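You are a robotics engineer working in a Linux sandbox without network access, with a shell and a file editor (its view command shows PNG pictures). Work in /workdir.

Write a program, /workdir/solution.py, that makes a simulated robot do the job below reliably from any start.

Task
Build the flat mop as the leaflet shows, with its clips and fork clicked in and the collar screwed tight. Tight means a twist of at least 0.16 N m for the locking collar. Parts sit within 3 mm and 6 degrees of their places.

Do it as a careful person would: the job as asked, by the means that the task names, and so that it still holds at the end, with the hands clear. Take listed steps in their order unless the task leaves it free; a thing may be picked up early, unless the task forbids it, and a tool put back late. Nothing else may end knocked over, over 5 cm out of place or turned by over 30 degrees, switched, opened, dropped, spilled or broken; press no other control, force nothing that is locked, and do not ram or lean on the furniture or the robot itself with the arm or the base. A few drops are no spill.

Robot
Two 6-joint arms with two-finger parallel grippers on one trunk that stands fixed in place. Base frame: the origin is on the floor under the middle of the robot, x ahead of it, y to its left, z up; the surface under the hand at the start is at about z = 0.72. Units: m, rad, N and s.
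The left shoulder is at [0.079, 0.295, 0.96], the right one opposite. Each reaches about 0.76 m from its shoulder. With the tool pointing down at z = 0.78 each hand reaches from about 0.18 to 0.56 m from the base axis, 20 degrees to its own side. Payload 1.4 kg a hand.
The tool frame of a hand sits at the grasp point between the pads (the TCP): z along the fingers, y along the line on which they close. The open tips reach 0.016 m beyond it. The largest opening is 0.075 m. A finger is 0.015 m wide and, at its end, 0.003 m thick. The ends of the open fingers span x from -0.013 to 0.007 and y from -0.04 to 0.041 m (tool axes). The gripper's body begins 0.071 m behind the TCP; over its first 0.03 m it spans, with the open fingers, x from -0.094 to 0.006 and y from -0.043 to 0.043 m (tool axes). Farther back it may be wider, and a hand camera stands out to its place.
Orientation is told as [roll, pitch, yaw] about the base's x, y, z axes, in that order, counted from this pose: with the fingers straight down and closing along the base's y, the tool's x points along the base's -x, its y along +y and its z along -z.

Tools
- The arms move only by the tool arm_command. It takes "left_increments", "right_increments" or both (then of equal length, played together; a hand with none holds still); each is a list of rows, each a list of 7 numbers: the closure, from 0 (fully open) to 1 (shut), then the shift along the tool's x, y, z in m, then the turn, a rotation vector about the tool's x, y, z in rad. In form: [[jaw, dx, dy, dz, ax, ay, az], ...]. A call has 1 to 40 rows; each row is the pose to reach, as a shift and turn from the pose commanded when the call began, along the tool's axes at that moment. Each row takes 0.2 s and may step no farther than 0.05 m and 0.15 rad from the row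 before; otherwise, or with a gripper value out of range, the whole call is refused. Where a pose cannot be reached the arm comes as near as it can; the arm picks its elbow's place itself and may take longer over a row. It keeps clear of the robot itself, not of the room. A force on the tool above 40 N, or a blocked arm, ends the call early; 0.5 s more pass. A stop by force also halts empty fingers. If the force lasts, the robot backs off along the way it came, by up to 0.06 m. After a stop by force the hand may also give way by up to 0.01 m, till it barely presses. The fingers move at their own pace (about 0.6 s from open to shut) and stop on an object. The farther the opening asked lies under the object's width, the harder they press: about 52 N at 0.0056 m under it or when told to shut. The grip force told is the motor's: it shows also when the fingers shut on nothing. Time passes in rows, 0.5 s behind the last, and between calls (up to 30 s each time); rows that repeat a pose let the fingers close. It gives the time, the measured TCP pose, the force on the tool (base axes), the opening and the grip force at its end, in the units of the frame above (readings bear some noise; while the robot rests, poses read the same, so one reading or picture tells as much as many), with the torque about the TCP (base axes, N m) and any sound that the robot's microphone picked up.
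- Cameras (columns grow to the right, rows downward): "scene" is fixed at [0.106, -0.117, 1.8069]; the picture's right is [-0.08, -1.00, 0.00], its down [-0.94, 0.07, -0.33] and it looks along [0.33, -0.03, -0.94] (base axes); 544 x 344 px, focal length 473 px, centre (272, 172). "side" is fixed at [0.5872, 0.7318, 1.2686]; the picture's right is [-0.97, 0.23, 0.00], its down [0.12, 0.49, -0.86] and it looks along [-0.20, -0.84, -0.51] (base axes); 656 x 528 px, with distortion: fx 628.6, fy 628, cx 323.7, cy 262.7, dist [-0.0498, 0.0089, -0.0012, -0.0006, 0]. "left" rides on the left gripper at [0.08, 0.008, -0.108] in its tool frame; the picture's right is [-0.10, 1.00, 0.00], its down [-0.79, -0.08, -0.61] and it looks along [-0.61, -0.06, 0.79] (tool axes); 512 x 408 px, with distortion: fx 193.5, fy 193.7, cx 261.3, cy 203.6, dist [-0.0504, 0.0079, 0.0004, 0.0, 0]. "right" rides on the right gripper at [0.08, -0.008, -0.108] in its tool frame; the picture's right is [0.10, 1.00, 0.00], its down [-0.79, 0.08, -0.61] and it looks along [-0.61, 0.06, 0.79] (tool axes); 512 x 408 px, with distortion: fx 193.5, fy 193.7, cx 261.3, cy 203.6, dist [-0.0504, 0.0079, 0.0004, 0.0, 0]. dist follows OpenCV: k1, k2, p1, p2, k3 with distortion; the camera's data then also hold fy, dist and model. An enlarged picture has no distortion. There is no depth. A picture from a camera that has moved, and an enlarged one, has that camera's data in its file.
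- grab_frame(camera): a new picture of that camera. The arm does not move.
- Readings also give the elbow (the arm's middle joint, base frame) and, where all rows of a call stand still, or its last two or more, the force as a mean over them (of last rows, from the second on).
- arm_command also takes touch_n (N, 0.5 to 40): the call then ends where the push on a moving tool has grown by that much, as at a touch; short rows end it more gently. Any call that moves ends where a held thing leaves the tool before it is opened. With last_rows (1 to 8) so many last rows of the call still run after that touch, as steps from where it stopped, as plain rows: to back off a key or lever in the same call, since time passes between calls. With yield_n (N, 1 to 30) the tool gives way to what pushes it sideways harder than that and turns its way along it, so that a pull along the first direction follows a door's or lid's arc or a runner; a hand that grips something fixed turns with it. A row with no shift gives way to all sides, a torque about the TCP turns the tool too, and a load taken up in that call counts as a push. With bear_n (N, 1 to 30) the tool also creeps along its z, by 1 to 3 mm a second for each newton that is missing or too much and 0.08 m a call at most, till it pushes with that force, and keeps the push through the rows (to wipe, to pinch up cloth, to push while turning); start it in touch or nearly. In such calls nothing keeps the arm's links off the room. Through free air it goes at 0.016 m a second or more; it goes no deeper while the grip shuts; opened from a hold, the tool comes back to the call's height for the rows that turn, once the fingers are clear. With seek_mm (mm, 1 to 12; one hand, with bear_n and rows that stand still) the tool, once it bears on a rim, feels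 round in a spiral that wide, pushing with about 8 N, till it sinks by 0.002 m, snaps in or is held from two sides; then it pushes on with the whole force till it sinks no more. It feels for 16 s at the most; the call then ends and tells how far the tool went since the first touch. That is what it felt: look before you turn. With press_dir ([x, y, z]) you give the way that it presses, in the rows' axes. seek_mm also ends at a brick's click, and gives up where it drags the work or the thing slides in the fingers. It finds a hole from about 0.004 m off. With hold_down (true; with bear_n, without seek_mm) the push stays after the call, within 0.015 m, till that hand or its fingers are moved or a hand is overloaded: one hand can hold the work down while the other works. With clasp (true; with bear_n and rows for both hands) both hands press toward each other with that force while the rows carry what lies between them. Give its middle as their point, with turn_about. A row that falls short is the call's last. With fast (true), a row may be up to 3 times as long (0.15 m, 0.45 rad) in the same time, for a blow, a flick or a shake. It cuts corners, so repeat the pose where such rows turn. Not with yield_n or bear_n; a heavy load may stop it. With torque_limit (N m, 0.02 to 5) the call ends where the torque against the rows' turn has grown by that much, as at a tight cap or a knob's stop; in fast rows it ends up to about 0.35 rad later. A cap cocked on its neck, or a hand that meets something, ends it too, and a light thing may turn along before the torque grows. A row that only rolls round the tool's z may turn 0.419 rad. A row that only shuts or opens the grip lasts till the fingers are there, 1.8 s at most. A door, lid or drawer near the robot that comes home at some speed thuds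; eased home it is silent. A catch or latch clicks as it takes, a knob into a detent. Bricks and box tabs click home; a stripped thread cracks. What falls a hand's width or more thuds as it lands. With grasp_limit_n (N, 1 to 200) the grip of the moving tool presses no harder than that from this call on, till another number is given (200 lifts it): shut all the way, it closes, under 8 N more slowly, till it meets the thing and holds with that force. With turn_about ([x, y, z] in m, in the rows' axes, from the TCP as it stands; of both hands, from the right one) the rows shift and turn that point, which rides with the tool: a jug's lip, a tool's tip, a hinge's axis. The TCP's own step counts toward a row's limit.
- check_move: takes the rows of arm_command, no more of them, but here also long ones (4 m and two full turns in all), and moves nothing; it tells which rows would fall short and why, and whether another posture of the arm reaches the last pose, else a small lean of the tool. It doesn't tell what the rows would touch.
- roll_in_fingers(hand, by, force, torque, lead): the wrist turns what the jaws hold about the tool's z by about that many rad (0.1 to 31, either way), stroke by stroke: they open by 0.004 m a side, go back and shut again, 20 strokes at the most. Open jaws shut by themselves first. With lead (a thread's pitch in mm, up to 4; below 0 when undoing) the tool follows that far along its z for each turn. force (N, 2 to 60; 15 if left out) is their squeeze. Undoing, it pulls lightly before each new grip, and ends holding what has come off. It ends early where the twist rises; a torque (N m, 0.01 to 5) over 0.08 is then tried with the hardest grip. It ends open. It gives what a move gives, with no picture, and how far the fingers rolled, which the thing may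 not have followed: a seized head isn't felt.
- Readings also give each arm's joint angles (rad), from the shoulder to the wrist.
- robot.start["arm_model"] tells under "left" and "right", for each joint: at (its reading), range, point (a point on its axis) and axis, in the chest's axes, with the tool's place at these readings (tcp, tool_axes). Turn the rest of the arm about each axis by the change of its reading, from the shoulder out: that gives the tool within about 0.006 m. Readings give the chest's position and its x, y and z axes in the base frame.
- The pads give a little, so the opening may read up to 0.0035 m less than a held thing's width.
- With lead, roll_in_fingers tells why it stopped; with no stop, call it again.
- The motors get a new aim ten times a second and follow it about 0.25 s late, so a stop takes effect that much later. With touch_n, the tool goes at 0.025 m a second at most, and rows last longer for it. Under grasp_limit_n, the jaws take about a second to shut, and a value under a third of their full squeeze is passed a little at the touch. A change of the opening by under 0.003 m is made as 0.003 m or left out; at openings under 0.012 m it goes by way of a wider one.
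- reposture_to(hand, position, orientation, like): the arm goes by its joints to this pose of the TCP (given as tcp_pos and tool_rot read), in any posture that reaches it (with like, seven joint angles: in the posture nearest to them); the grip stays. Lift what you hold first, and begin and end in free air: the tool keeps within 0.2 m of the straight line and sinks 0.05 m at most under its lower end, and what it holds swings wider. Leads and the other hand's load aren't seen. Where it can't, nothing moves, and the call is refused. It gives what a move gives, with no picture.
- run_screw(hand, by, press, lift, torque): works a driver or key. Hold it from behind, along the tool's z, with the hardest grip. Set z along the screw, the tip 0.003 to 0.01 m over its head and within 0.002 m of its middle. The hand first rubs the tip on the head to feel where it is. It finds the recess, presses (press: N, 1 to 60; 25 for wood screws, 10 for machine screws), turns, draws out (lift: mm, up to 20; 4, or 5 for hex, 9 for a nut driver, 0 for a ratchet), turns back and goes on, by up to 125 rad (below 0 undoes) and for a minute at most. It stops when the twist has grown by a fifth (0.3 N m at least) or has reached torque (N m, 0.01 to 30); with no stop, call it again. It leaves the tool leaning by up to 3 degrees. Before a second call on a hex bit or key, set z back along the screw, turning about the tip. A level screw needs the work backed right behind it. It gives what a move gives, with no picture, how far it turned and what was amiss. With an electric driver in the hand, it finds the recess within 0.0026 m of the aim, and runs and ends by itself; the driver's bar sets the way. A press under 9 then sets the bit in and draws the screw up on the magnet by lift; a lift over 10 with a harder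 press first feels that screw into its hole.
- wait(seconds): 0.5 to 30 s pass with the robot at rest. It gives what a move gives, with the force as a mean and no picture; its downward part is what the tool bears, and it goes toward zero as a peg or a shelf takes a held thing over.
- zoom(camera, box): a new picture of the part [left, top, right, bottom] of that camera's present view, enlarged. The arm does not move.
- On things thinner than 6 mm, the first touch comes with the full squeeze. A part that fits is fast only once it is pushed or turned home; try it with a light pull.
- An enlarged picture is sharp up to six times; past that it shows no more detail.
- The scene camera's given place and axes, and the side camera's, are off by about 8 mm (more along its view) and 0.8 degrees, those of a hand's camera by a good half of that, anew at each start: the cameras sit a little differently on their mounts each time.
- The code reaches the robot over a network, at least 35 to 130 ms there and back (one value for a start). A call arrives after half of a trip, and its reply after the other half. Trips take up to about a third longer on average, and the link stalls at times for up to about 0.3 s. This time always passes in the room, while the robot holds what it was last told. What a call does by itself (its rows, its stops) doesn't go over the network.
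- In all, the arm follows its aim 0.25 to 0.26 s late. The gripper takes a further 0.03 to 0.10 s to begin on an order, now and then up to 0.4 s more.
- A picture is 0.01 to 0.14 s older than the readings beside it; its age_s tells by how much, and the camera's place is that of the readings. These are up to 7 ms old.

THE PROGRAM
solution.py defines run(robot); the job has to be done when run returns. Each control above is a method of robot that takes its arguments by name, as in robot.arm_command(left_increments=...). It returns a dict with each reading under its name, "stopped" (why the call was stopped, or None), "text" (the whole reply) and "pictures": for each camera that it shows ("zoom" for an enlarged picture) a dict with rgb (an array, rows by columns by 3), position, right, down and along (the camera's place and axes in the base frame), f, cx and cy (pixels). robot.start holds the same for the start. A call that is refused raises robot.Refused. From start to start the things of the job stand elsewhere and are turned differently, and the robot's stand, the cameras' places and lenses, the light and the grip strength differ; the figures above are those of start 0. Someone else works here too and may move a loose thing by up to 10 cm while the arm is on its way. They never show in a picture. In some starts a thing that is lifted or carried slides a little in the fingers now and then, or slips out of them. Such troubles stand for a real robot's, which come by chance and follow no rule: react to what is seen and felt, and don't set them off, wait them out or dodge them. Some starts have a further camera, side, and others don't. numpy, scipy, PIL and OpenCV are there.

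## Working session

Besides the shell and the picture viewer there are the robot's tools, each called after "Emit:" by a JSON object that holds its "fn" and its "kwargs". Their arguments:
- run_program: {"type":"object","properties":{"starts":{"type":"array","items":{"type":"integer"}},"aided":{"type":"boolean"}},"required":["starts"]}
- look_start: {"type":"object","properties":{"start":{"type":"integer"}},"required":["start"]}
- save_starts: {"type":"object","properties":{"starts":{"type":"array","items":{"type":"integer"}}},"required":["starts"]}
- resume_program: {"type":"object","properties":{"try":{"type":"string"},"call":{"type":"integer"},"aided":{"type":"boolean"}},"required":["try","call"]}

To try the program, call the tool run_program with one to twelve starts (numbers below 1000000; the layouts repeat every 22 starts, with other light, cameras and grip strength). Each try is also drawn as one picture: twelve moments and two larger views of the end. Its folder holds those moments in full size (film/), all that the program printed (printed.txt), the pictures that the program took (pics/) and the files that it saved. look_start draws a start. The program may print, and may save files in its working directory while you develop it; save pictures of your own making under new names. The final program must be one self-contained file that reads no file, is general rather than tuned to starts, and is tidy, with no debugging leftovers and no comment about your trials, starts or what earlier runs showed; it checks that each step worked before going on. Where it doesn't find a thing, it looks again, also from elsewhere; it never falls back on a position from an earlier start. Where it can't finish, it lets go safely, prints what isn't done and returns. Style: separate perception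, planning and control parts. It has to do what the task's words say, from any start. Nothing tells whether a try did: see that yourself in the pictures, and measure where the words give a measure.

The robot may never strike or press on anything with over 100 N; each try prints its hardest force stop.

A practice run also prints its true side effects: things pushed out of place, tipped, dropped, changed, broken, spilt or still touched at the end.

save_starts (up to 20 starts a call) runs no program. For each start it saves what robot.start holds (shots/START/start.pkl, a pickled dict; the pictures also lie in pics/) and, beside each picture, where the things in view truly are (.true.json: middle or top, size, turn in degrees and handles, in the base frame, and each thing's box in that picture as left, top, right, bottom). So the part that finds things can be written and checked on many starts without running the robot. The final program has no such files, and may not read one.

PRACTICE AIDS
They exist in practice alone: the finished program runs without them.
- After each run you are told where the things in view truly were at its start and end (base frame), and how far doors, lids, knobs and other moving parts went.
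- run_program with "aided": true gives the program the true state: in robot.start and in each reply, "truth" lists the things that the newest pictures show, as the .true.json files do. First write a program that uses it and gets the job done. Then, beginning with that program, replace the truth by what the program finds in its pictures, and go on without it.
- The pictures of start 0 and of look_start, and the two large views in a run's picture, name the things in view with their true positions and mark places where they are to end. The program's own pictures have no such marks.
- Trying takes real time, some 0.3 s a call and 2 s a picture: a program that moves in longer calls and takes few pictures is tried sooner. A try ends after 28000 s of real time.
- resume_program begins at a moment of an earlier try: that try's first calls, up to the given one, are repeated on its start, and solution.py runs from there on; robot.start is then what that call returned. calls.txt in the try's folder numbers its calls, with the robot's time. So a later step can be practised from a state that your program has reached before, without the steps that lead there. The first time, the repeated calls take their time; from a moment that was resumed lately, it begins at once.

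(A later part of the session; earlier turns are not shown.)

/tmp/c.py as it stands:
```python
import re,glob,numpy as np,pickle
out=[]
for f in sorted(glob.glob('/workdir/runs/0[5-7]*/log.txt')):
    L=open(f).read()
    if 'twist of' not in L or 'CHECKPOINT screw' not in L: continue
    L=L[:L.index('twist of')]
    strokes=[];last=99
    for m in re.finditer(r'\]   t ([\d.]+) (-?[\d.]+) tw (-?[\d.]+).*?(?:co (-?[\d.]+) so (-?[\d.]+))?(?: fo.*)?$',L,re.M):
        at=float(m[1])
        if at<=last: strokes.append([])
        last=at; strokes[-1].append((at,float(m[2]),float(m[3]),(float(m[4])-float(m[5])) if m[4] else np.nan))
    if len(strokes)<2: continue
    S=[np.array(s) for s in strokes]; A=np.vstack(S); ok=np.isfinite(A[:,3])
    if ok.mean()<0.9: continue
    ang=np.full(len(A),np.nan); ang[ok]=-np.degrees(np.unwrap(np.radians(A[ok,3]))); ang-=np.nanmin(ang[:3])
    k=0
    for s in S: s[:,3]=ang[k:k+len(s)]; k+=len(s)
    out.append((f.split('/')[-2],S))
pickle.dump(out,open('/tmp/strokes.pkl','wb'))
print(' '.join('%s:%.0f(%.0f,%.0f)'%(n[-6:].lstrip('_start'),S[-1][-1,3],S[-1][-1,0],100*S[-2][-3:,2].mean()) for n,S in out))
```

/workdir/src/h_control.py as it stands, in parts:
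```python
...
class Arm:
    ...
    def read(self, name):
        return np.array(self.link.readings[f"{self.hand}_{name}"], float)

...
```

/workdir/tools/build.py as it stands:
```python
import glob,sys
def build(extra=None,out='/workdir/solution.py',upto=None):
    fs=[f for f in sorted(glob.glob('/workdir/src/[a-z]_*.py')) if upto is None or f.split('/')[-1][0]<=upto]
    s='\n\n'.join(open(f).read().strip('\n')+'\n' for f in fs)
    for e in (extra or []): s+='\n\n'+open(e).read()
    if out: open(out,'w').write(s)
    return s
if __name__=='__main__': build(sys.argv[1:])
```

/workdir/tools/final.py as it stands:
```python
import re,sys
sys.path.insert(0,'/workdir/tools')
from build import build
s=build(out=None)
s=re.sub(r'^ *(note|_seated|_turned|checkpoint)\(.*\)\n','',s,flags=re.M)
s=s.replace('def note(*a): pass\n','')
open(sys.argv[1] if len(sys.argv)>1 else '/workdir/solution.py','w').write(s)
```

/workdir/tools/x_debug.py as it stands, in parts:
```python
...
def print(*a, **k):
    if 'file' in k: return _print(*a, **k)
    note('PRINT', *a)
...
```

Emit:
{"fn": "run_program", "kwargs": {"starts": [115,124,125,126,127,129,130,131], "aided": true}}

```text
start 115: the program ran to its end; ended at 1411 s after 876 calls; force stops 0; side effects: none; picture: runs/081_start115/film.png
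truly, at the start (base frame, m): mop plate middle [0.41, -0.107, 0.729], turned -168.0 degrees; handle socket middle [0.645, -0.304, 0.759], turned -56.0 degrees; pivot pin middle [0.613, -0.089, 0.728], turned -143.0 degrees; handle tube middle [0.481, -0.281, 0.834], turned -56.0 degrees; cloth clip middle [0.5, 0.135, 0.73], turned -147.0 degrees; cloth clip middle [0.541, 0.057, 0.73], turned 12.0 degrees; cloth clip middle [0.621, 0.057, 0.73], turned -107.0 degrees; cloth clip middle [0.575, 0.197, 0.73], turned -5.0 degrees; swivel fork middle [0.367, 0.061, 0.736], turned 71.0 degrees; locking collar middle [0.305, -0.239, 0.733], turned -25.0 degrees; handle stand middle [0.481, -0.281, 0.745], turned -56.0 degrees; brown card box lid flap middle [0.533, 0.375, 0.721], turned to 0.0 degrees (shut 90.0, open 0.0); brown card box right lid wing middle [0.432, 0.471, 0.721], turned to 0.0 degrees (shut 90.0, open 0.0); brown card box lid middle [0.533, 0.474, 0.721], turned to 0.0 degrees (shut 90.0, open 0.0)
truly, at the end (base frame, m): mop plate middle [0.407, -0.108, 0.729], turned -168.0 degrees; handle socket middle [0.407, -0.108, 0.783], turned 9.0 degrees; pivot pin middle [0.418, -0.106, 0.762], turned 12.0 degrees; handle tube middle [0.407, -0.108, 0.888], turned -36.0 degrees; cloth clip middle [0.319, -0.15, 0.739], turned 160.0 degrees; cloth clip middle [0.309, -0.105, 0.739], turned 128.0 degrees; cloth clip middle [0.495, -0.067, 0.739], turned -87.0 degrees; cloth clip middle [0.505, -0.112, 0.739], turned 12.0 degrees; swivel fork middle [0.407, -0.108, 0.751], turned 12.0 degrees; locking collar middle [0.407, -0.108, 0.817], turned -46.0 degrees; brown card box right lid wing middle [0.432, 0.471, 0.721], turned to 0.0 degrees (shut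 90.0, open 0.0); handle stand middle [0.481, -0.281, 0.745], turned -56.0 degrees; brown card box right back ear middle [0.422, 0.578, 0.721], turned to 0.0 degrees (shut 90.0, open 0.0); brown card box lid flap middle [0.533, 0.375, 0.721], turned to 0.0 degrees (shut 90.0, open 0.0); brown card box lid middle [0.533, 0.474, 0.721], turned to 0.0 degrees (shut 90.0, open 0.0)
truly, parts that move: brown card box lid flap turns from 90 (shut) to 0 (open) degrees: 0 at the start, 0 to 0 on the way, 0 at the end; brown card box right lid wing turns from 90 (shut) to 0 (open) degrees: 0 at the start, 0 to 0 on the way, 0 at the end; brown card box lid turns from 90 (shut) to 0 (open) degrees: 0 at the start, 0 to 0 on the way, 0 at the end; brown card box right back ear turns from 90 (shut) to 0 (open) degrees: 0 at the start, 0 to 0 on the way, 0 at the end; brown card box left lid wing turns from 90 (shut) to 0 (open) degrees: 0 at the start, 0 to 0 on the way, 0 at the end; brown card box back wall turns from 90 (shut) to 0 (open) degrees: -0 at the start, -0 to -0 on the way, -0 at the end; brown card box left back ear turns from 90 (shut) to 0 (open) degrees: 0 at the start, 0 to 0 on the way, 0 at the end

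start 124: the program ran to its end; ended at 1752 s after 1031 calls; force stops 0; side effects: none; picture: runs/081_start124/film.png
truly, at the start (base frame, m): mop plate middle [0.361, -0.063, 0.729], turned 101.0 degrees; handle socket middle [0.529, -0.49, 0.759], turned -115.0 degrees; pivot pin middle [0.513, -0.134, 0.728], turned -142.0 degrees; handle tube middle [0.581, -0.301, 0.834], turned -69.0 degrees; cloth clip middle [0.527, -0.202, 0.73], turned -1.0 degrees; cloth clip middle [0.624, -0.187, 0.73], turned 148.0 degrees; cloth clip middle [0.322, 0.168, 0.73], turned -55.0 degrees; cloth clip middle [0.701, -0.078, 0.73], turned 152.0 degrees; swivel fork middle [0.628, 0.168, 0.736], turned -105.0 degrees; locking collar middle [0.314, -0.265, 0.733], turned -151.0 degrees; brown card box lid flap middle [0.533, 0.275, 0.721], turned to 0.0 degrees (shut 90.0, open 0.0); brown card box right lid wing middle [0.432, 0.371, 0.721], turned to 0.0 degrees (shut 90.0, open 0.0); brown card box lid middle [0.533, 0.374, 0.721], turned to 0.0 degrees (shut 90.0, open 0.0); brown card box right back ear middle [0.422, 0.478, 0.721], turned to 0.0 degrees (shut 90.0, open 0.0); brown card box left lid wing middle [0.634, 0.371, 0.721], turned to 0.0 degrees (shut 90.0, open 0.0); brown card box back wall middle [0.533, 0.478, 0.721], turned to -0.0 degrees (shut 90.0, open 0.0)
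truly, at the end (base frame, m): mop plate middle [0.355, -0.069, 0.729], turned 99.0 degrees; handle socket middle [0.355, -0.069, 0.783], turned -83.0 degrees; pivot pin middle [0.357, -0.08, 0.762], turned -80.0 degrees; handle tube middle [0.356, -0.069, 0.888], turned -159.0 degrees; cloth clip middle [0.363, 0.028, 0.739], turned 20.0 degrees; cloth clip middle [0.317, 0.021, 0.739], turned 100.0 degrees; cloth clip middle [0.348, -0.167, 0.739], turned -130.0 degrees; cloth clip middle [0.393, -0.159, 0.739], turned 79.0 degrees; swivel fork middle [0.355, -0.069, 0.751], turned 100.0 degrees; locking collar middle [0.355, -0.069, 0.817], turned 14.0 degrees; brown card box right lid wing middle [0.432, 0.371, 0.721], turned to 0.0 degrees (shut 90.0, open 0.0); brown card box right back ear middle [0.422, 0.478, 0.721], turned to 0.0 degrees (shut 90.0, open 0.0); brown card box right side middle [0.422, 0.587, 0.721], turned to 0.0 degrees (shut 90.0, open 0.0); brown card box lid middle [0.533, 0.374, 0.721], turned to 0.0 degrees (shut 90.0, open 0.0); brown card box lid flap middle [0.533, 0.275, 0.721], turned to 0.0 degrees (shut 90.0, open 0.0); brown card box back wall middle [0.533, 0.478, 0.721], turned to -0.0 degrees (shut 90.0, open 0.0)
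truly, parts that move: brown card box lid flap turns from 90 (shut) to 0 (open) degrees: 0 at the start, 0 to 0 on the way, 0 at the end; brown card box right lid wing turns from 90 (shut) to 0 (open) degrees: 0 at the start, 0 to 0 on the way, 0 at the end; brown card box lid turns from 90 (shut) to 0 (open) degrees: 0 at the start, 0 to 0 on the way, 0 at the end; brown card box right back ear turns from 90 (shut) to 0 (open) degrees: 0 at the start, 0 to 0 on the way, 0 at the end; brown card box left lid wing turns from 90 (shut) to 0 (open) degrees: 0 at the start, 0 to 0 on the way, 0 at the end; brown card box back wall turns from 90 (shut) to 0 (open) degrees: -0 at the start, -0 to -0 on the way, -0 at the end; brown card box right side turns from 90 (shut) to 0 (open) degrees: 0 at the start, 0 to 0 on the way, 0 at the end; brown card box left back ear turns from 90 (shut) to 0 (open) degrees: 0 at the start, 0 to 0 on the way, 0 at the end

start 125: the program ran to its end; ended at 1387 s after 857 calls; force stops 0; side effects: none; picture: runs/081_start125/film.png
truly, at the start (base frame, m): mop plate middle [0.336, -0.196, 0.729], turned 100.0 degrees; handle socket middle [0.271, -0.532, 0.759], turned 78.0 degrees; pivot pin middle [0.371, -0.461, 0.728], turned 5.0 degrees; handle tube middle [0.477, -0.374, 0.834], turned -86.0 degrees; cloth clip middle [0.535, -0.153, 0.73], turned -170.0 degrees; cloth clip middle [0.571, -0.287, 0.73], turned 52.0 degrees; cloth clip middle [0.496, -0.262, 0.73], turned -126.0 degrees; cloth clip middle [0.582, 0.065, 0.73], turned 173.0 degrees; swivel fork middle [0.459, -0.04, 0.736], turned -127.0 degrees; locking collar middle [0.401, -0.594, 0.733], turned -150.0 degrees; handle stand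 middle [0.477, -0.374, 0.745], turned -86.0 degrees; brown card box lid flap middle [0.533, 0.175, 0.721], turned to 0.0 degrees (shut 90.0, open 0.0); brown card box right lid wing middle [0.432, 0.271, 0.721], turned to 0.0 degrees (shut 90.0, open 0.0)
truly, at the end (base frame, m): mop plate middle [0.338, -0.202, 0.729], turned 99.0 degrees; handle socket middle [0.338, -0.202, 0.783], turned 97.0 degrees; pivot pin middle [0.336, -0.191, 0.762], turned 99.0 degrees; handle tube middle [0.337, -0.202, 0.888], turned -53.0 degrees; cloth clip middle [0.376, -0.292, 0.739], turned -107.0 degrees; cloth clip middle [0.345, -0.105, 0.739], turned 96.0 degrees; cloth clip middle [0.33, -0.3, 0.739], turned -113.0 degrees; cloth clip middle [0.299, -0.112, 0.739], turned 131.0 degrees; swivel fork middle [0.338, -0.202, 0.751], turned 99.0 degrees; locking collar middle [0.338, -0.202, 0.817], turned -80.0 degrees; brown card box right back ear middle [0.422, 0.378, 0.721], turned to 0.0 degrees (shut 90.0, open 0.0); brown card box right lid wing middle [0.432, 0.271, 0.721], turned to 0.0 degrees (shut 90.0, open 0.0); handle stand middle [0.479, -0.375, 0.745], turned -86.0 degrees; brown card box right side middle [0.422, 0.487, 0.721], turned to 0.0 degrees (shut 90.0, open 0.0); brown card box right front ear middle [0.422, 0.597, 0.721], turned to -0.0 degrees (shut 90.0, open 0.0); brown card box back wall middle [0.533, 0.378, 0.721], turned to -0.0 degrees (shut 90.0, open 0.0)
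truly, parts that move: brown card box lid flap turns from 90 (shut) to 0 (open) degrees: 0 at the start, 0 to 0 on the way, 0 at the end; brown card box right lid wing turns from 90 (shut) to 0 (open) degrees: 0 at the start, 0 to 0 on the way, 0 at the end; brown card box right back ear turns from 90 (shut) to 0 (open) degrees: 0 at the start, 0 to 0 on the way, 0 at the end; brown card box right side turns from 90 (shut) to 0 (open) degrees: 0 at the start, 0 to 0 on the way, 0 at the end; brown card box back wall turns from 90 (shut) to 0 (open) degrees: -0 at the start, -0 to -0 on the way, -0 at the end; brown card box right front ear turns from 90 (shut) to 0 (open) degrees: -0 at the start, -0 to -0 on the way, -0 at the end; brown card box lid turns from 90 (shut) to 0 (open) degrees: 0 at the start, 0 to 0 on the way, 0 at the end; brown card box left lid wing turns from 90 (shut) to 0 (open) degrees: 0 at the start, 0 to 0 on the way, 0 at the end

start 126: the program ran to its end; ended at 1543 s after 964 calls; force stops 0; side effects: none; picture: runs/081_start126/film.png
truly, at the start (base frame, m): mop plate middle [0.458, -0.11, 0.729], turned -90.0 degrees; handle socket middle [0.449, -0.364, 0.759], turned 6.0 degrees; pivot pin middle [0.582, 0.001, 0.728], turned -64.0 degrees; handle tube middle [0.536, -0.329, 0.834], turned -80.0 degrees; cloth clip middle [0.365, 0.102, 0.73], turned 53.0 degrees; cloth clip middle [0.417, 0.19, 0.73], turned 40.0 degrees; cloth clip middle [0.505, 0.125, 0.73], turned -10.0 degrees; cloth clip middle [0.634, -0.078, 0.73], turned -130.0 degrees; swivel fork middle [0.354, -0.129, 0.736], turned -28.0 degrees; locking collar middle [0.679, -0.343, 0.733], turned -31.0 degrees; handle stand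 middle [0.536, -0.329, 0.745], turned -80.0 degrees; brown card box lid flap middle [0.533, 0.275, 0.721], turned to 0.0 degrees (shut 90.0, open 0.0); brown card box right lid wing middle [0.432, 0.371, 0.721], turned to 0.0 degrees (shut 90.0, open 0.0); brown card box lid middle [0.533, 0.374, 0.721], turned to 0.0 degrees (shut 90.0, open 0.0); brown card box right back ear middle [0.422, 0.478, 0.721], turned to 0.0 degrees (shut 90.0, open 0.0)
truly, at the end (base frame, m): mop plate middle [0.459, -0.111, 0.729], turned -91.0 degrees; handle socket middle [0.459, -0.111, 0.783], turned 87.0 degrees; pivot pin middle [0.459, -0.099, 0.762], turned 90.0 degrees; handle tube middle [0.459, -0.111, 0.888], turned 154.0 degrees; cloth clip middle [0.481, -0.206, 0.739], turned -13.0 degrees; cloth clip middle [0.483, -0.016, 0.739], turned -162.0 degrees; cloth clip middle [0.437, -0.016, 0.739], turned -17.0 degrees; cloth clip middle [0.435, -0.206, 0.739], turned 162.0 degrees; swivel fork middle [0.459, -0.111, 0.751], turned -90.0 degrees; locking collar middle [0.459, -0.111, 0.817], turned 36.0 degrees; brown card box right lid wing middle [0.432, 0.371, 0.721], turned to 0.0 degrees (shut 90.0, open 0.0); brown card box right back ear middle [0.422, 0.478, 0.721], turned to 0.0 degrees (shut 90.0, open 0.0); handle stand middle [0.536, -0.328, 0.745], turned -80.0 degrees; brown card box right side middle [0.422, 0.587, 0.721], turned to 0.0 degrees (shut 90.0, open 0.0); brown card box lid middle [0.533, 0.374, 0.721], turned to 0.0 degrees (shut 90.0, open 0.0); brown card box lid flap middle [0.533, 0.275, 0.721], turned to 0.0 degrees (shut 90.0, open 0.0)
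truly, parts that move: brown card box lid flap turns from 90 (shut) to 0 (open) degrees: 0 at the start, 0 to 0 on the way, 0 at the end; brown card box right lid wing turns from 90 (shut) to 0 (open) degrees: 0 at the start, 0 to 0 on the way, 0 at the end; brown card box lid turns from 90 (shut) to 0 (open) degrees: 0 at the start, 0 to 0 on the way, 0 at the end; brown card box right back ear turns from 90 (shut) to 0 (open) degrees: 0 at the start, 0 to 0 on the way, 0 at the end; brown card box right side turns from 90 (shut) to 0 (open) degrees: 0 at the start, 0 to 0 on the way, 0 at the end; brown card box left lid wing turns from 90 (shut) to 0 (open) degrees: 0 at the start, 0 to 0 on the way, 0 at the end; brown card box back wall turns from 90 (shut) to 0 (open) degrees: -0 at the start, -0 to -0 on the way, -0 at the end

start 127: the program ran to its end; ended at 1380 s after 851 calls; force stops 0; side effects: none; picture: runs/081_start127/film.png
truly, at the start (base frame, m): mop plate middle [0.355, -0.061, 0.729], turned -108.0 degrees; handle socket middle [0.562, -0.376, 0.759], turned 77.0 degrees; pivot pin middle [0.651, 0.089, 0.728], turned -133.0 degrees; handle tube middle [0.604, -0.179, 0.834], turned -54.0 degrees; cloth clip middle [0.515, 0.02, 0.73], turned 121.0 degrees; cloth clip middle [0.376, 0.167, 0.73], turned 158.0 degrees; cloth clip middle [0.655, 0.177, 0.73], turned 112.0 degrees; cloth clip middle [0.514, 0.22, 0.73], turned 83.0 degrees; swivel fork middle [0.446, 0.163, 0.736], turned -55.0 degrees; locking collar middle [0.333, -0.279, 0.733], turned -98.0 degrees; brown card box lid flap middle [0.533, 0.375, 0.721], turned to 0.0 degrees (shut 90.0, open 0.0); brown card box right lid wing middle [0.432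, 0.471, 0.721], turned to 0.0 degrees (shut 90.0, open 0.0); brown card box lid middle [0.533, 0.474, 0.721], turned to 0.0 degrees (shut 90.0, open 0.0); brown card box left lid wing middle [0.634, 0.471, 0.721], turned to 0.0 degrees (shut 90.0, open 0.0)
truly, at the end (base frame, m): mop plate middle [0.35, -0.065, 0.729], turned -109.0 degrees; handle socket middle [0.35, -0.065, 0.783], turned 68.0 degrees; pivot pin middle [0.354, -0.054, 0.762], turned 71.0 degrees; handle tube middle [0.35, -0.066, 0.888], turned -36.0 degrees; cloth clip middle [0.359, 0.032, 0.739], turned -67.0 degrees; cloth clip middle [0.402, 0.017, 0.739], turned 24.0 degrees; cloth clip middle [0.341, -0.163, 0.739], turned 138.0 degrees; cloth clip middle [0.298, -0.148, 0.739], turned -155.0 degrees; swivel fork middle [0.35, -0.065, 0.751], turned 71.0 degrees; locking collar middle [0.35, -0.065, 0.817], turned -88.0 degrees; brown card box right lid wing middle [0.432, 0.471, 0.721], turned to 0.0 degrees (shut 90.0, open 0.0); brown card box right back ear middle [0.422, 0.578, 0.721], turned to 0.0 degrees (shut 90.0, open 0.0); brown card box lid flap middle [0.533, 0.375, 0.721], turned to 0.0 degrees (shut 90.0, open 0.0); brown card box lid middle [0.533, 0.474, 0.721], turned to 0.0 degrees (shut 90.0, open 0.0)
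truly, parts that move: brown card box lid flap turns from 90 (shut) to 0 (open) degrees: 0 at the start, 0 to 0 on the way, 0 at the end; brown card box right lid wing turns from 90 (shut) to 0 (open) degrees: 0 at the start, 0 to 0 on the way, 0 at the end; brown card box lid turns from 90 (shut) to 0 (open) degrees: 0 at the start, 0 to 0 on the way, 0 at the end; brown card box left lid wing turns from 90 (shut) to 0 (open) degrees: 0 at the start, 0 to 0 on the way, 0 at the end; brown card box right back ear turns from 90 (shut) to 0 (open) degrees: 0 at the start, 0 to 0 on the way, 0 at the end; brown card box back wall turns from 90 (shut) to 0 (open) degrees: -0 at the start, -0 to -0 on the way, -0 at the end; brown card box left back ear turns from 90 (shut) to 0 (open) degrees: 0 at the start, 0 to 0 on the way, 0 at the end

start 129: the program ran to its end; ended at 1469 s after 877 calls; force stops 0; side effects: none; picture: runs/081_start129/film.png
truly, at the start (base frame, m): mop plate middle [0.382, -0.069, 0.729], turned 158.0 degrees; handle socket middle [0.653, -0.023, 0.759], turned -83.0 degrees; pivot pin middle [0.594, -0.396, 0.728], turned 161.0 degrees; handle tube middle [0.545, -0.261, 0.834], turned -61.0 degrees; cloth clip middle [0.344, 0.193, 0.73], turned 14.0 degrees; cloth clip middle [0.688, 0.231, 0.73], turned -14.0 degrees; cloth clip middle [0.588, -0.158, 0.73], turned 56.0 degrees; cloth clip middle [0.46, 0.163, 0.73], turned 111.0 degrees; swivel fork middle [0.548, 0.07, 0.736], turned 178.0 degrees; locking collar middle [0.5, -0.381, 0.733], turned -7.0 degrees; brown card box right back ear middle [0.472, 0.528, 0.721], turned to 0.0 degrees (shut 90.0, open 0.0); brown card box right lid wing middle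 [0.482, 0.421, 0.721], turned to 0.0 degrees (shut 90.0, open 0.0); handle stand middle [0.545, -0.261, 0.745], turned -61.0 degrees; brown card box right side middle [0.472, 0.637, 0.721], turned to 0.0 degrees (shut 90.0, open 0.0); brown card box back wall middle [0.583, 0.528, 0.721], turned to -0.0 degrees (shut 90.0, open 0.0); brown card box lid middle [0.583, 0.424, 0.721], turned to 0.0 degrees (shut 90.0, open 0.0)
truly, at the end (base frame, m): mop plate middle [0.381, -0.069, 0.729], turned 157.0 degrees; handle socket middle [0.381, -0.069, 0.783], turned -26.0 degrees; pivot pin middle [0.391, -0.073, 0.762], turned -23.0 degrees; handle tube middle [0.381, -0.068, 0.888], turned -48.0 degrees; cloth clip middle [0.302, -0.011, 0.739], turned 6.0 degrees; cloth clip middle [0.46, -0.127, 0.739], turned -50.0 degrees; cloth clip middle [0.478, -0.084, 0.739], turned -143.0 degrees; cloth clip middle [0.285, -0.053, 0.739], turned 50.0 degrees; swivel fork middle [0.381, -0.069, 0.751], turned -23.0 degrees; locking collar middle [0.381, -0.069, 0.817], turned 91.0 degrees; brown card box right lid wing middle [0.482, 0.421, 0.721], turned to 0.0 degrees (shut 90.0, open 0.0); brown card box right back ear middle [0.472, 0.528, 0.721], turned to 0.0 degrees (shut 90.0, open 0.0); handle stand middle [0.545, -0.261, 0.745], turned -61.0 degrees
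truly, parts that move: brown card box right back ear turns from 90 (shut) to 0 (open) degrees: 0 at the start, 0 to 0 on the way, 0 at the end; brown card box right lid wing turns from 90 (shut) to 0 (open) degrees: 0 at the start, 0 to 0 on the way, 0 at the end; brown card box right side turns from 90 (shut) to 0 (open) degrees: 0 at the start, 0 to 0 on the way, 0 at the end; brown card box back wall turns from 90 (shut) to 0 (open) degrees: -0 at the start, -0 to -0 on the way, -0 at the end; brown card box lid turns from 90 (shut) to 0 (open) degrees: 0 at the start, 0 to 0 on the way, 0 at the end; brown card box lid flap turns from 90 (shut) to 0 (open) degrees: 0 at the start, 0 to 0 on the way, 0 at the end; brown card box left lid wing turns from 90 (shut) to 0 (open) degrees: 0 at the start, 0 to 0 on the way, 0 at the end; brown card box left back ear turns from 90 (shut) to 0 (open) degrees: 0 at the start, 0 to 0 on the way, 0 at the end

start 130: the program ran to its end; ended at 1654 s after 982 calls; force stops 0; side effects: none; picture: runs/081_start130/film.png
truly, at the start (base frame, m): mop plate middle [0.387, -0.145, 0.729], turned -89.0 degrees; handle socket middle [0.491, -0.117, 0.759], turned -68.0 degrees; pivot pin middle [0.546, 0.022, 0.728], turned 151.0 degrees; handle tube middle [0.448, -0.359, 0.834], turned -98.0 degrees; cloth clip middle [0.503, 0.107, 0.73], turned -140.0 degrees; cloth clip middle [0.429, 0.057, 0.73], turned -156.0 degrees; cloth clip middle [0.584, -0.232, 0.73], turned -83.0 degrees; cloth clip middle [0.607, -0.126, 0.73], turned -57.0 degrees; swivel fork middle [0.26, -0.018, 0.736], turned -130.0 degrees; locking collar middle [0.545, -0.333, 0.733], turned -104.0 degrees; handle stand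 middle [0.448, -0.359, 0.745], turned -98.0 degrees; brown card box right back ear middle [0.422, 0.428, 0.721], turned to 0.0 degrees (shut 90.0, open 0.0); brown card box right side middle [0.422, 0.537, 0.721], turned to 0.0 degrees (shut 90.0, open 0.0); brown card box right lid wing middle [0.432, 0.321, 0.721], turned to 0.0 degrees (shut 90.0, open 0.0); brown card box back wall middle [0.533, 0.428, 0.721], turned to -0.0 degrees (shut 90.0, open 0.0); brown card box right front ear middle [0.422, 0.646, 0.721], turned to -0.0 degrees (shut 90.0, open 0.0)
truly, at the end (base frame, m): mop plate middle [0.378, -0.163, 0.729], turned -90.0 degrees; handle socket middle [0.378, -0.163, 0.783], turned 87.0 degrees; pivot pin middle [0.378, -0.152, 0.762], turned 90.0 degrees; handle tube middle [0.378, -0.163, 0.888], turned -69.0 degrees; cloth clip middle [0.401, -0.258, 0.739], turned 122.0 degrees; cloth clip middle [0.402, -0.068, 0.739], turned 19.0 degrees; cloth clip middle [0.356, -0.068, 0.739], turned -49.0 degrees; cloth clip middle [0.355, -0.258, 0.739], turned 0.0 degrees; swivel fork middle [0.378, -0.163, 0.751], turned 90.0 degrees; locking collar middle [0.378, -0.163, 0.817], turned -46.0 degrees; handle stand middle [0.448, -0.359, 0.745], turned -98.0 degrees; brown card box right back ear middle [0.422, 0.428, 0.721], turned to 0.0 degrees (shut 90.0, open 0.0); brown card box right lid wing middle [0.432, 0.321, 0.721], turned to 0.0 degrees (shut 90.0, open 0.0); brown card box right side middle [0.422, 0.537, 0.721], turned to 0.0 degrees (shut 90.0, open 0.0); brown card box lid middle [0.533, 0.324, 0.721], turned to 0.0 degrees (shut 90.0, open 0.0); brown card box back wall middle [0.533, 0.428, 0.721], turned to -0.0 degrees (shut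 90.0, open 0.0)
truly, parts that move: brown card box right back ear turns from 90 (shut) to 0 (open) degrees: 0 at the start, 0 to 0 on the way, 0 at the end; brown card box right side turns from 90 (shut) to 0 (open) degrees: 0 at the start, 0 to 0 on the way, 0 at the end; brown card box right lid wing turns from 90 (shut) to 0 (open) degrees: 0 at the start, 0 to 0 on the way, 0 at the end; brown card box back wall turns from 90 (shut) to 0 (open) degrees: -0 at the start, -0 to -0 on the way, -0 at the end; brown card box right front ear turns from 90 (shut) to 0 (open) degrees: -0 at the start, -0 to -0 on the way, -0 at the end; brown card box lid turns from 90 (shut) to 0 (open) degrees: 0 at the start, 0 to 0 on the way, 0 at the end; brown card box lid flap turns from 90 (shut) to 0 (open) degrees: 0 at the start, 0 to 0 on the way, 0 at the end; brown card box left lid wing turns from 90 (shut) to 0 (open) degrees: 0 at the start, 0 to 0 on the way, 0 at the end

start 131: the program ran to its end; ended at 1501 s after 914 calls; force stops 0; side effects: none; picture: runs/081_start131/film.png
truly, at the start (base frame, m): mop plate middle [0.355, -0.146, 0.729], turned -2.0 degrees; handle socket middle [0.501, -0.444, 0.759], turned 24.0 degrees; pivot pin middle [0.614, -0.129, 0.728], turned -179.0 degrees; handle tube middle [0.467, -0.291, 0.834], turned -107.0 degrees; cloth clip middle [0.472, -0.015, 0.73], turned -23.0 degrees; cloth clip middle [0.544, 0.009, 0.73], turned -151.0 degrees; cloth clip middle [0.506, 0.063, 0.73], turned -21.0 degrees; cloth clip middle [0.591, -0.182, 0.73], turned -13.0 degrees; swivel fork middle [0.459, 0.188, 0.736], turned 116.0 degrees; locking collar middle [0.48, -0.378, 0.733], turned 41.0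 degrees; handle stand middle [0.467, -0.291, 0.745], turned -107.0 degrees; brown card box right lid wing middle [0.432, 0.371, 0.721], turned to 0.0 degrees (shut 90.0, open 0.0); brown card box lid flap middle [0.533, 0.275, 0.721], turned to 0.0 degrees (shut 90.0, open 0.0)
truly, at the end (base frame, m): mop plate middle [0.348, -0.146, 0.729], turned -3.0 degrees; handle socket middle [0.347, -0.146, 0.783], turned -5.0 degrees; pivot pin middle [0.359, -0.147, 0.762], turned -2.0 degrees; handle tube middle [0.348, -0.146, 0.888], turned 123.0 degrees; cloth clip middle [0.254, -0.119, 0.739], turned -110.0 degrees; cloth clip middle [0.441, -0.174, 0.739], turned 4.0 degrees; cloth clip middle [0.252, -0.165, 0.739], turned -57.0 degrees; cloth clip middle [0.444, -0.128, 0.739], turned -25.0 degrees; swivel fork middle [0.348, -0.146, 0.751], turned -2.0 degrees; locking collar middle [0.347, -0.146, 0.817], turned -43.0 degrees; brown card box right lid wing middle [0.432, 0.371, 0.721], turned to 0.0 degrees (shut 90.0, open 0.0); handle stand middle [0.467, -0.291, 0.745], turned -107.0 degrees; brown card box right back ear middle [0.422, 0.478, 0.721], turned to 0.0 degrees (shut 90.0, open 0.0); brown card box right side middle [0.422, 0.587, 0.721], turned to 0.0 degrees (shut 90.0, open 0.0); brown card box lid middle [0.533, 0.374, 0.721], turned to 0.0 degrees (shut 90.0, open 0.0); brown card box lid flap middle [0.533, 0.275, 0.721], turned to 0.0 degrees (shut 90.0, open 0.0)
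truly, parts that move: brown card box right lid wing turns from 90 (shut) to 0 (open) degrees: 0 at the start, 0 to 0 on the way, 0 at the end; brown card box lid flap turns from 90 (shut) to 0 (open) degrees: 0 at the start, 0 to 0 on the way, 0 at the end; brown card box right back ear turns from 90 (shut) to 0 (open) degrees: 0 at the start, 0 to 0 on the way, 0 at the end; brown card box right side turns from 90 (shut) to 0 (open) degrees: 0 at the start, 0 to 0 on the way, 0 at the end; brown card box lid turns from 90 (shut) to 0 (open) degrees: 0 at the start, 0 to 0 on the way, 0 at the end; brown card box left lid wing turns from 90 (shut) to 0 (open) degrees: 0 at the start, 0 to 0 on the way, 0 at the end; brown card box back wall turns from 90 (shut) to 0 (open) degrees: -0 at the start, -0 to -0 on the way, -0 at the end
```

```bash
cd /workdir; sed -i 's#runs/0\[5-7\]\*#runs/081*#' /tmp/c.py; python /tmp/c.py; for d in runs/081_*; do echo == $d; grep "PRINT\|STUCK\|pop\|VERDICT\|stopped" $d/log.txt | grep -v "clicked in\|is on\.\|Done" | sed 's/| cl [^|]*//g' | cut -c1-230; done
```

```text
115:1073(7,-0) 124:1075(5,-1) 125:1072(4,2) 126:1070(13,3) 127:1074(11,0) 129:1072(14,-2) 130:1072(20,-0) 131:1071(13,-4)
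== runs/081_start115
[246 34s]   cmd left 6 {} F [ 2.3 -0.2 -0.2] T [ 0.02  0.22 -0.13] w 42.8 | heard: snap / stopped in row 6 (left hand): the arm was blocked; the commanded pose is now the measured one
[784 82s] PRINT The collar has taken a twist of 0.24 N m.
[875 98s] VERDICT so [ 0  0 54] y-3 t0 | pi [-11   0  33] y0 t3 | tu [  0   0 159] y0 t0 | fo [ 0  0 22] y0 t0 | co [ 0  0 88] y0 t0 latched True
== runs/081_start124
[973 85s] PRINT The collar has taken a twist of 0.22 N m.
[1030 92s] VERDICT so [ 0  0 54] y-2 t0 | pi [-11   0  33] y0 t3 | tu [  0  -1 159] y0 t0 | fo [ 0  0 22] y1 t0 | co [ 0  0 88] y0 t0 latched True
== runs/081_start125
[798 77s]   cmd left 4 {} F [-1.8  3.4  7. ] T [-0.03  0.11  0.23] w 37.4 | heard: pop
[802 77s]   cmd left 7 {} F [-0.7  2.6  1.4] T [ 0.07 -0.06  0.08] w 37.4 | stopped in row 7 (left hand): the arm was blocked; the commanded pose is now the measured one
[806 77s] PRINT The collar has taken a twist of 0.24 N m.
[856 85s] VERDICT so [ 0  0 54] y-2 t0 | pi [11  0 33] y0 t3 | tu [  0   1 159] y0 t0 | fo [ 0  0 22] y0 t0 | co [ 0  0 88] y0 t0 latched True
== runs/081_start126
[926 79s] PRINT The collar has taken a twist of 0.23 N m.
[963 88s] VERDICT so [ 0  0 54] y-1 t0 | pi [-12   0  33] y1 t3 | tu [  0   0 159] y0 t0 | fo [ 0  0 22] y1 t0 | co [ 0  0 88] y0 t0 latched True
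== runs/081_start127
[191 30s] PRINT Trouble: the clip is not where it was.
[817 95s] PRINT The collar has taken a twist of 0.23 N m.
[850 103s] VERDICT so [ 0  0 54] y-3 t0 | pi [-12   0  33] y0 t4 | tu [  1   0 159] y0 t0 | fo [ 0  0 22] y0 t0 | co [ 0  0 88] y0 t0 latched True
== runs/081_start129
[839 77s] PRINT The collar has taken a twist of 0.19 N m.
[876 81s] VERDICT so [ 0  0 54] y-2 t0 | pi [-11   0  33] y0 t3 | tu [  0  -1 159] y0 t0 | fo [ 0  0 22] y0 t0 | co [ 0  0 88] y0 t0 latched True
== runs/081_start130
[75 18s] PRINT Trouble: the fingers missed the clip.
[948 137s] PRINT The collar has taken a twist of 0.24 N m.
[981 143s] VERDICT so [ 0  0 54] y-3 t0 | pi [-11   0  33] y0 t4 | tu [  0   0 159] y0 t0 | fo [ 0  0 22] y0 t0 | co [ 0  0 88] y0 t0 latched True
== runs/081_start131
[861 91s] PRINT The collar has taken a twist of 0.20 N m.
[913 100s] VERDICT so [-1  0 54] y-2 t0 | pi [11  0 33] y1 t3 | tu [  0   0 159] y0 t0 | fo [ 0  0 22] y1 t0 | co [-1  0 88] y0 t0 latched True
```

```bash
cd /workdir && grep -n "" runs/081_start125/log.txt | awk -F'[[ ]' '$2>=780 && $2<=835' | cut -d: -f2- | grep -v "fused" | cut -c1-200; echo; grep -B12 -A6 "pop" runs/069_start61/log.txt | cut -c1-200 | head -60; grep -c pop runs/0[3-7]*/log.txt | grep -v ":0"
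```

```text
[780 77s]   cmd left 1 {} F [-1.1  1.4  0.9] T [0.01 0.   0.01] w 58.8 | 
[782 77s]   plate 0.82 0.81 n129 err [ 2.8 -4.2  0. ] true [0.337, -0.201, 0.729] yaw 100.0 tilt 0 yaw -80.7
[783 77s]    settle [ 0.52 -0.41  1.37]
[784 77s]    settle [0.14 0.79 0.41]
[784 77s]    lead [  5.54 -16.93  17.87 -12.85   8.     7.04] run [-1.  1. -1.  1. -1. -1.] q [-1.14  0.74  1.89 -0.66 -0.24 -0.07] [1.13 2.14 5.55]
[785 77s]   cmd left 1 {} F [ 0.2 -0.8  0.2] T [-0.05 -0.03  0.04] w 37.4 | 
[787 77s]   t 0.3 0.108 tw 0.049 F [ 1.9 -1.1 -5.4] off [-0.63  0.36 -1.51] co -61.0 so 97.0 fo 100.0 pl 100.0 0.817
[788 77s]   t 0.7 0.155 tw 0.094 F [ 0.7 -0.2 -5.4] off [-0.76  0.54 -1.48] co -62.0 so 97.0 fo 100.0 pl 100.0 0.817
[789 77s]   t 1.0 0.159 tw 0.097 F [ 0.6 -1.  -6. ] off [-0.84  0.32 -1.47] co -64.0 so 96.0 fo 100.0 pl 100.0 0.817
[790 77s]   t 1.3 0.163 tw 0.099 F [ 1.4 -1.6 -5.6] off [-0.55  0.41 -1.63] co -67.0 so 96.0 fo 100.0 pl 100.0 0.817
[791 77s]   t 1.7 0.168 tw 0.103 F [ 0.5 -1.1 -5.2] off [-0.8   0.48 -1.56] co -69.0 so 96.0 fo 100.0 pl 100.0 0.817
[792 77s]   t 2.0 0.199 tw 0.132 F [ 0.4 -0.8 -5.2] off [-0.59  0.51 -1.72] co -71.0 so 96.0 fo 100.0 pl 100.0 0.817
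[793 77s]   t 2.3 0.241 tw 0.172 F [ 2.2 -1.8 -4.9] off [-0.8   0.35 -1.59] co -72.0 so 96.0 fo 100.0 pl 100.0 0.817
[794 77s]   t 2.7 0.256 tw 0.185 F [ 1.4 -1.5 -4.8] off [-0.58  0.12 -1.67] co -74.0 so 96.0 fo 100.0 pl 100.0 0.817
[795 77s]   t 3.0 0.291 tw 0.218 F [ 2.8 -3.5 -5.7] off [-0.66  0.17 -1.81] co -76.0 so 96.0 fo 100.0 pl 100.0 0.817
[796 77s]   t 3.3 0.244 tw 0.172 F [ 1.8 -2.8 -6.1] off [-0.74 -0.41 -2.11] co -78.0 so 95.0 fo 98.0 pl 100.0 0.817
[797 77s]   t 3.7 0.312 tw 0.240 F [ 3.9 -3.5 -6.6] off [-0.73 -0.32 -2.15] co -80.0 so 94.0 fo 98.0 pl 100.0 0.817
[798 77s]   cmd left 4 {} F [-1.8  3.4  7. ] T [-0.03  0.11  0.23] w 37.4 | heard: pop
[798 77s]   t 4.0 0.235 tw 0.164 F [ 1.8 -3.4 -7. ] off [-0.53 -0.6  -2.19] co -82.0 so 94.0 fo 98.0 pl 100.0 0.817
[800 77s] PRESS 8 [ 339.07 -207.11  816.71] [ 2.  -4.5 -9.6] False
[801 77s] PRESS 14 [ 337.13 -206.13  813.4 ] [  1.4  -4.7 -15.8] False
[802 77s]   cmd left 7 {} F [-0.7  2.6  1.4] T [ 0.07 -0.06  0.08] w 37.4 | stopped in row 7 (left hand): the arm was blocked; the commanded pose is now the measured one
[805 77s]   cmd left 1 {} F [-0.8  3.4 -1.2] T [-0.11  0.01  0.  ] w 59.2 | 
[806 77s] PRINT The collar has taken a twist of 0.24 N m.
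[810 78s]   plate 0.82 0.92 n165 err [ 0.6 -1.2  1.3] true [0.337, -0.202, 0.729] yaw 99.0 tilt 0 yaw -80.3
[811 78s] SEATED collar [-0.32 -0.37  0.66  0.5  -0.91 -0.6 ] 0.952 err [ 0.7 -0.8  0.1] true [0.337, -0.202, 0.818] yaw -81.0 tilt 0
[811 78s] CHECKPOINT review
[813 78s]   cmd left 1 {} F [ 0.5 -1.2 -0.1] T [0.02 0.   0.03] w 64.3 | 
[816 79s]    settle [0.49 0.38 8.27]
[816 79s]    lead [ -2.87  21.14 -15.99  13.79  -5.15   7.83] run [ 1. -1.  1.  1.  1.  1.] q [-0.87  0.9   1.48 -0.07  0.9   0.7 ] [-0.46 -0.71 -8.19]
[817 79s]   plate 0.71 0.85 n136 err [ 0.1 -2.   0.6] true [0.337, -0.202, 0.729] yaw 99.0 tilt 0 yaw -81.0
[818 79s]    settle [-0.62  0.68 -1.78]
[819 79s]    settle [-0.33  0.05  0.68]
[819 79s]    lead [ -2.67  19.2  -12.51   4.17  -5.99   4.51] run [ 1. -1.  1.  1.  1.  1.] q [-0.87  0.93  1.47 -0.09  0.9   0.71] [-0.09 -0.82 -8.05]
[821 79s]   cmd left 1 {} F [ 0.9 -0.1  0.7] T [ 0.04 -0.01  0.02] w 37.4 | 
[822 79s] PRESS 8 [ 335.57 -210.89  781.8 ] [-0.2 -0.1 -8.4] False
[823 79s]   cmd left 9 {} F [ 0.   0.6 16.6] T [0.07 0.04 0.06] w 37.4 | heard: snap
[823 79s] PRESS 16 [ 332.04 -209.24  777.76] [ -0.   -0.6 -16.6] True
[825 79s]   cmd left 1 {} F [0.  0.4 0.7] T [-0.03  0.04 -0.03] w 64.3 | 
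[830 79s]   plate 0.85 0.90 n194 err [-2.3 -0.3  0.5] true [0.338, -0.202, 0.729] yaw 99.0 tilt 0 yaw -80.5
[831 80s] SEATED pin [ 0.03  0.17 -0.12  9.7  -3.08 -0.98] 0.847 err [-1.6 -1.  -0. ] true [0.336, -0.191, 0.762] yaw 98.0 tilt 8
[832 80s]   cmd right 1 {} F [ 1.2 -0.4  0.4] T [0.01 0.04 0.  ] w 0.0 | 
[834 83s]    settle [ 0.84 -0.47  1.87]
[834 83s]    lead [ 2.74  6.07  0.32 -2.61  1.33  6.61] run [ 1. -1. -1.  1.  1.  1.] q [ 0.56  0.45  1.98  0.71  0.06 -0.42] [-0.83  0.51 -1.84]
[835 83s]   plate 0.86 0.95 n151 err [-0.1 -1.5  0.3] true [0.338, -0.202, 0.729] yaw 99.0 tilt 0 yaw -80.9

[739 89s]   load 0.84 0.98 n50 [-0.14  0.12 -0.01  0.03 -0.16 -0.06] err [6.2 6.5 2.6] true [0.358, -0.063, 0.964] yaw -85.0 tilt 6
[739 89s]   knob [-0.11 -3.14 19.98]
[741 89s]    slid? 0.879 0.928 [-0.38  0.15  0.1 ] -1.024
[741 89s]   load 0.89 0.98 n52 [-0.7   0.16  0.47 -0.09 -0.23  0.13] err [6.3 7.2 3.1] true [0.36, -0.067, 0.964] yaw -86.0 tilt 6
[741 89s]   knob [-1.02 -4.72 19.88]
[743 89s]    slid? 0.853 0.897 [-0.61  0.08  0.4 ] -0.951
[743 89s]   load 0.86 0.98 n50 [-0.52  0.09  0.33 -0.08 -0.26  0.14] err [6.4 6.1 2.2] true [0.358, -0.07, 0.965] yaw -86.0 tilt 6
[743 89s]   knob [-0.88 -3.61 19.3 ]
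[745 89s]    slid? 0.889 0.921 [ 0.46  0.31 -0.8 ] -1.282
[745 89s]   load 0.90 0.98 n52 [-0.64  0.2   0.47 -0.04 -0.27  0.03] err [6.2 6.1 2.8] true [0.358, -0.073, 0.964] yaw -85.0 tilt 6
[745 89s]   knob [-0.84 -5.13 20.03]
[747 89s] IN collar entered 49.086 of 53.000 [-0.5 -0.4 -0. ]
[748 89s]   cmd right 27 {} F [-0.4  0.1  2.9] T [-0.03  0.08  0.02] w 37.2 | heard: pop
[748 89s] LACK 23.659 [ 0.4 -0.1 -2.9]
[749 89s] LACK 21.633 [ 0.7 -0.4 -4.4] False
[751 89s]   cmd right 1 {} F [ 0.5 -0.1  0.3] T [ 0.03 -0.01  0.01] w 55.5 | 
[753 89s]   plate 0.84 0.76 n180 err [ 5.   2.6 -0. ] true [0.356, -0.062, 0.729] yaw -108.0 tilt 0 yaw 72.4
[753 89s]    fused [-0.02 -0.15  0.02] [0.01 0.14 0.02] of [-0.05 -0.27  0.06]
[754 89s] SEATED collar [-1.63 -0.32  9.84  0.23  0.03  0.28] 0.987 err [ 4.6  2.4 -9.7] true [0.356, -0.062, 0.827] yaw -82.0 tilt 0
runs/031_start13/log.txt:1
runs/033_start27/log.txt:2
runs/034_start27/log.txt:2
runs/046_start28/log.txt:1
runs/054_start44/log.txt:1
runs/063_start77/log.txt:1
runs/068_start65/log.txt:1
runs/069_start29/log.txt:1
runs/069_start61/log.txt:1
runs/069_start65/log.txt:1
```

```bash
cd /workdir && grep -n "def give" -A12 src/*.py; grep -n "STIFF" src/*.py | head -3; cat > /tmp/e.py <<'E'
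import re,glob,numpy as np
np.set_printoptions(precision=1,suppress=True,linewidth=200)
R=[]
for f in sorted(glob.glob('/workdir/runs/0[5-8]*/log.txt')):
    L=open(f).read()
    if 'twist of' not in L or 'CHECKPOINT screw' not in L: continue
    L=L[:L.index('twist of')]
    A=np.array([[float(m[1]),float(m[3]),*map(float,m[4].split()),*map(float,m[5].split())] for m in re.finditer(r'\]   t ([\d.]+) (-?[\d.]+) tw (-?[\d.]+) F \[(.*?)\] off \[(.*?)\]',L)])
    if len(A)<50: continue
    free=A[:-25]; end=A[-3:]
    base=np.array([free[np.abs(free[:,0]-a)<0.7][:,2:].mean(0) for a in end[:,0]]).mean(0)
    e=end[:,2:].mean(0); R.append([np.hypot(*base[:2]),np.hypot(*e[:2]),np.hypot(*(e-base)[:2]),np.hypot(*free[:,2:4].T).mean()])
    if R[-1][1]>3 or 'pop' in L[-3000:]: print(f.split('/')[-2],'at',end[-1,0],'free',base[:3],'end',e[:3],'off',base[3:],e[3:],'pop'*('pop' in L[-3000:]))
R=np.array(R); print(len(R),np.percentile(R,[10,50,90,100],axis=0))
E
python /tmp/e.py
```

```text
src/b_kinematics.py:33:def give(hand, q, point, force):
src/b_kinematics.py-34-    """By how much the joints' aims must lead them for the hand to exert this force at a point."""
src/b_kinematics.py-35-    frames = links(hand, q)[:6]
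src/b_kinematics.py-36-    axes = (frames[:, :3, :3] @ JOINT_AXES[..., None])[..., 0]
src/b_kinematics.py-37-    return (axes * np.cross(point - frames[:, :3, 3], force)).sum(axis=1) / JOINT_STIFFNESS
src/b_kinematics.py-38-
src/b_kinematics.py-39-
src/b_kinematics.py-40-def inverse(hand, T):
src/b_kinematics.py-41-    """Elbow-up joint angles for poses (..., 4, 4), and the spare reach."""
src/b_kinematics.py-42-    R = T[..., :3, :3]
src/b_kinematics.py-43-    wrist = T[..., :3, 3] + R @ WRIST_IN_TOOL - ARM_BASE[hand]
src/b_kinematics.py-44-    q0 = np.arctan2(wrist[..., 1], wrist[..., 0])
src/b_kinematics.py-45-    out = np.stack([np.cos(q0), np.sin(q0), 0 * q0], axis=-1)
--
src/l_main.py:127:    def give_up(self):
src/l_main.py-128-        """Puts down what a hand holds, parks the arms and tells what is not done."""
src/l_main.py-129-        for anywhere in (True, True, False):
src/l_main.py-130-            with suppress(*MISHAPS):
src/l_main.py-131-                if self.holds():
src/l_main.py-132-                    load = self.load
src/l_main.py-133-                    back = Visit(load.hand, Station(load.lay, 0.06 * Z), load.lay, load.grasp)
src/l_main.py-134-                    self.put_down(plan_place(self.world, None, load) if anywhere else back)
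src/l_main.py-135-        for hand in HANDS:
src/l_main.py-136-            with suppress(*MISHAPS):
src/l_main.py-137-                self.park(hand)
src/l_main.py-138-        fitted = len(self.world.built) - bool(self.last and not self.last.secured)
src/l_main.py-139-        left = [f"fit the {step.kind.name}" for step in STEPS[fitted:]]
src/b_kinematics.py:14:JOINT_STIFFNESS = np.array([80.0, 80, 80, 12, 12, 12])
src/b_kinematics.py:37:    return (axes * np.cross(point - frames[:, :3, 3], force)).sum(axis=1) / JOINT_STIFFNESS
060_start46 at 5.3 free [ 1.4 -1.4 -5.8] end [ 2.5 -1.9 -5.8] off [-0.1  0.9 -1.8] [ 0.5 -0.1 -1.9] 
062_start73 at 14.3 free [ 2.2  2.3 -6.1] end [ 1.4  2.7 -6.5] off [-1.7  0.6 -1.1] [-2.1  1.6 -2.2] 
063_start78 at 1.0 free [-0.6  1.5 -2.7] end [-1.7  2.8 -1.7] off [-0.8  1.4 -1.1] [-0.8  2.8 -1.8] 
081_start124 at 4.7 free [ 1.7 -1.3 -6. ] end [ 2.6 -2.  -6.6] off [-1.4  0.8 -1.5] [-2.2  1.4 -1.2] 
081_start125 at 4.0 free [ 1.3 -1.6 -5.1] end [ 2.5 -3.2 -6.6] off [-1.4  0.6 -2.4] [-0.7 -0.4 -2.1] pop
66 [[0.6 1.2 0.5 1.5]
 [1.4 1.9 0.9 1.7]
 [2.2 2.8 1.4 1.9]
 [3.2 4.1 2.  2.2]]
```

```bash
cd /workdir && python tools/final.py && python tools/lint.py solution.py; wc solution.py; diff solution.py final_080.py; cp solution.py final_082.py
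```

```text
unused top run
2893 lines; over 120: 0 over 125: 0 max 120
  2892  17475 141276 solution.py
2661c2661
< USUAL_FRICTION, TWIST_RISING, TWIST_ENOUGH, TWIST_AIM = 0.1, 0.09, 0.185, 0.215
---
> USUAL_FRICTION, TWIST_RISING, TWIST_AIM = 0.1, 0.09, 0.225
2726c2726,2727
<             twist = max(twists[-3:]) if link.latched < latched else np.mean(twists[-3:])
---
>             popped = link.latched < latched
>             twist, enough = (max(twists[-3:]), 2 * TWIST_RISING) if popped else (np.mean(twists[-3:]), TWIST_AIM)
2734c2735
<         return twist if twist >= TWIST_ENOUGH else None
---
>         return twist if twist >= enough else None
```

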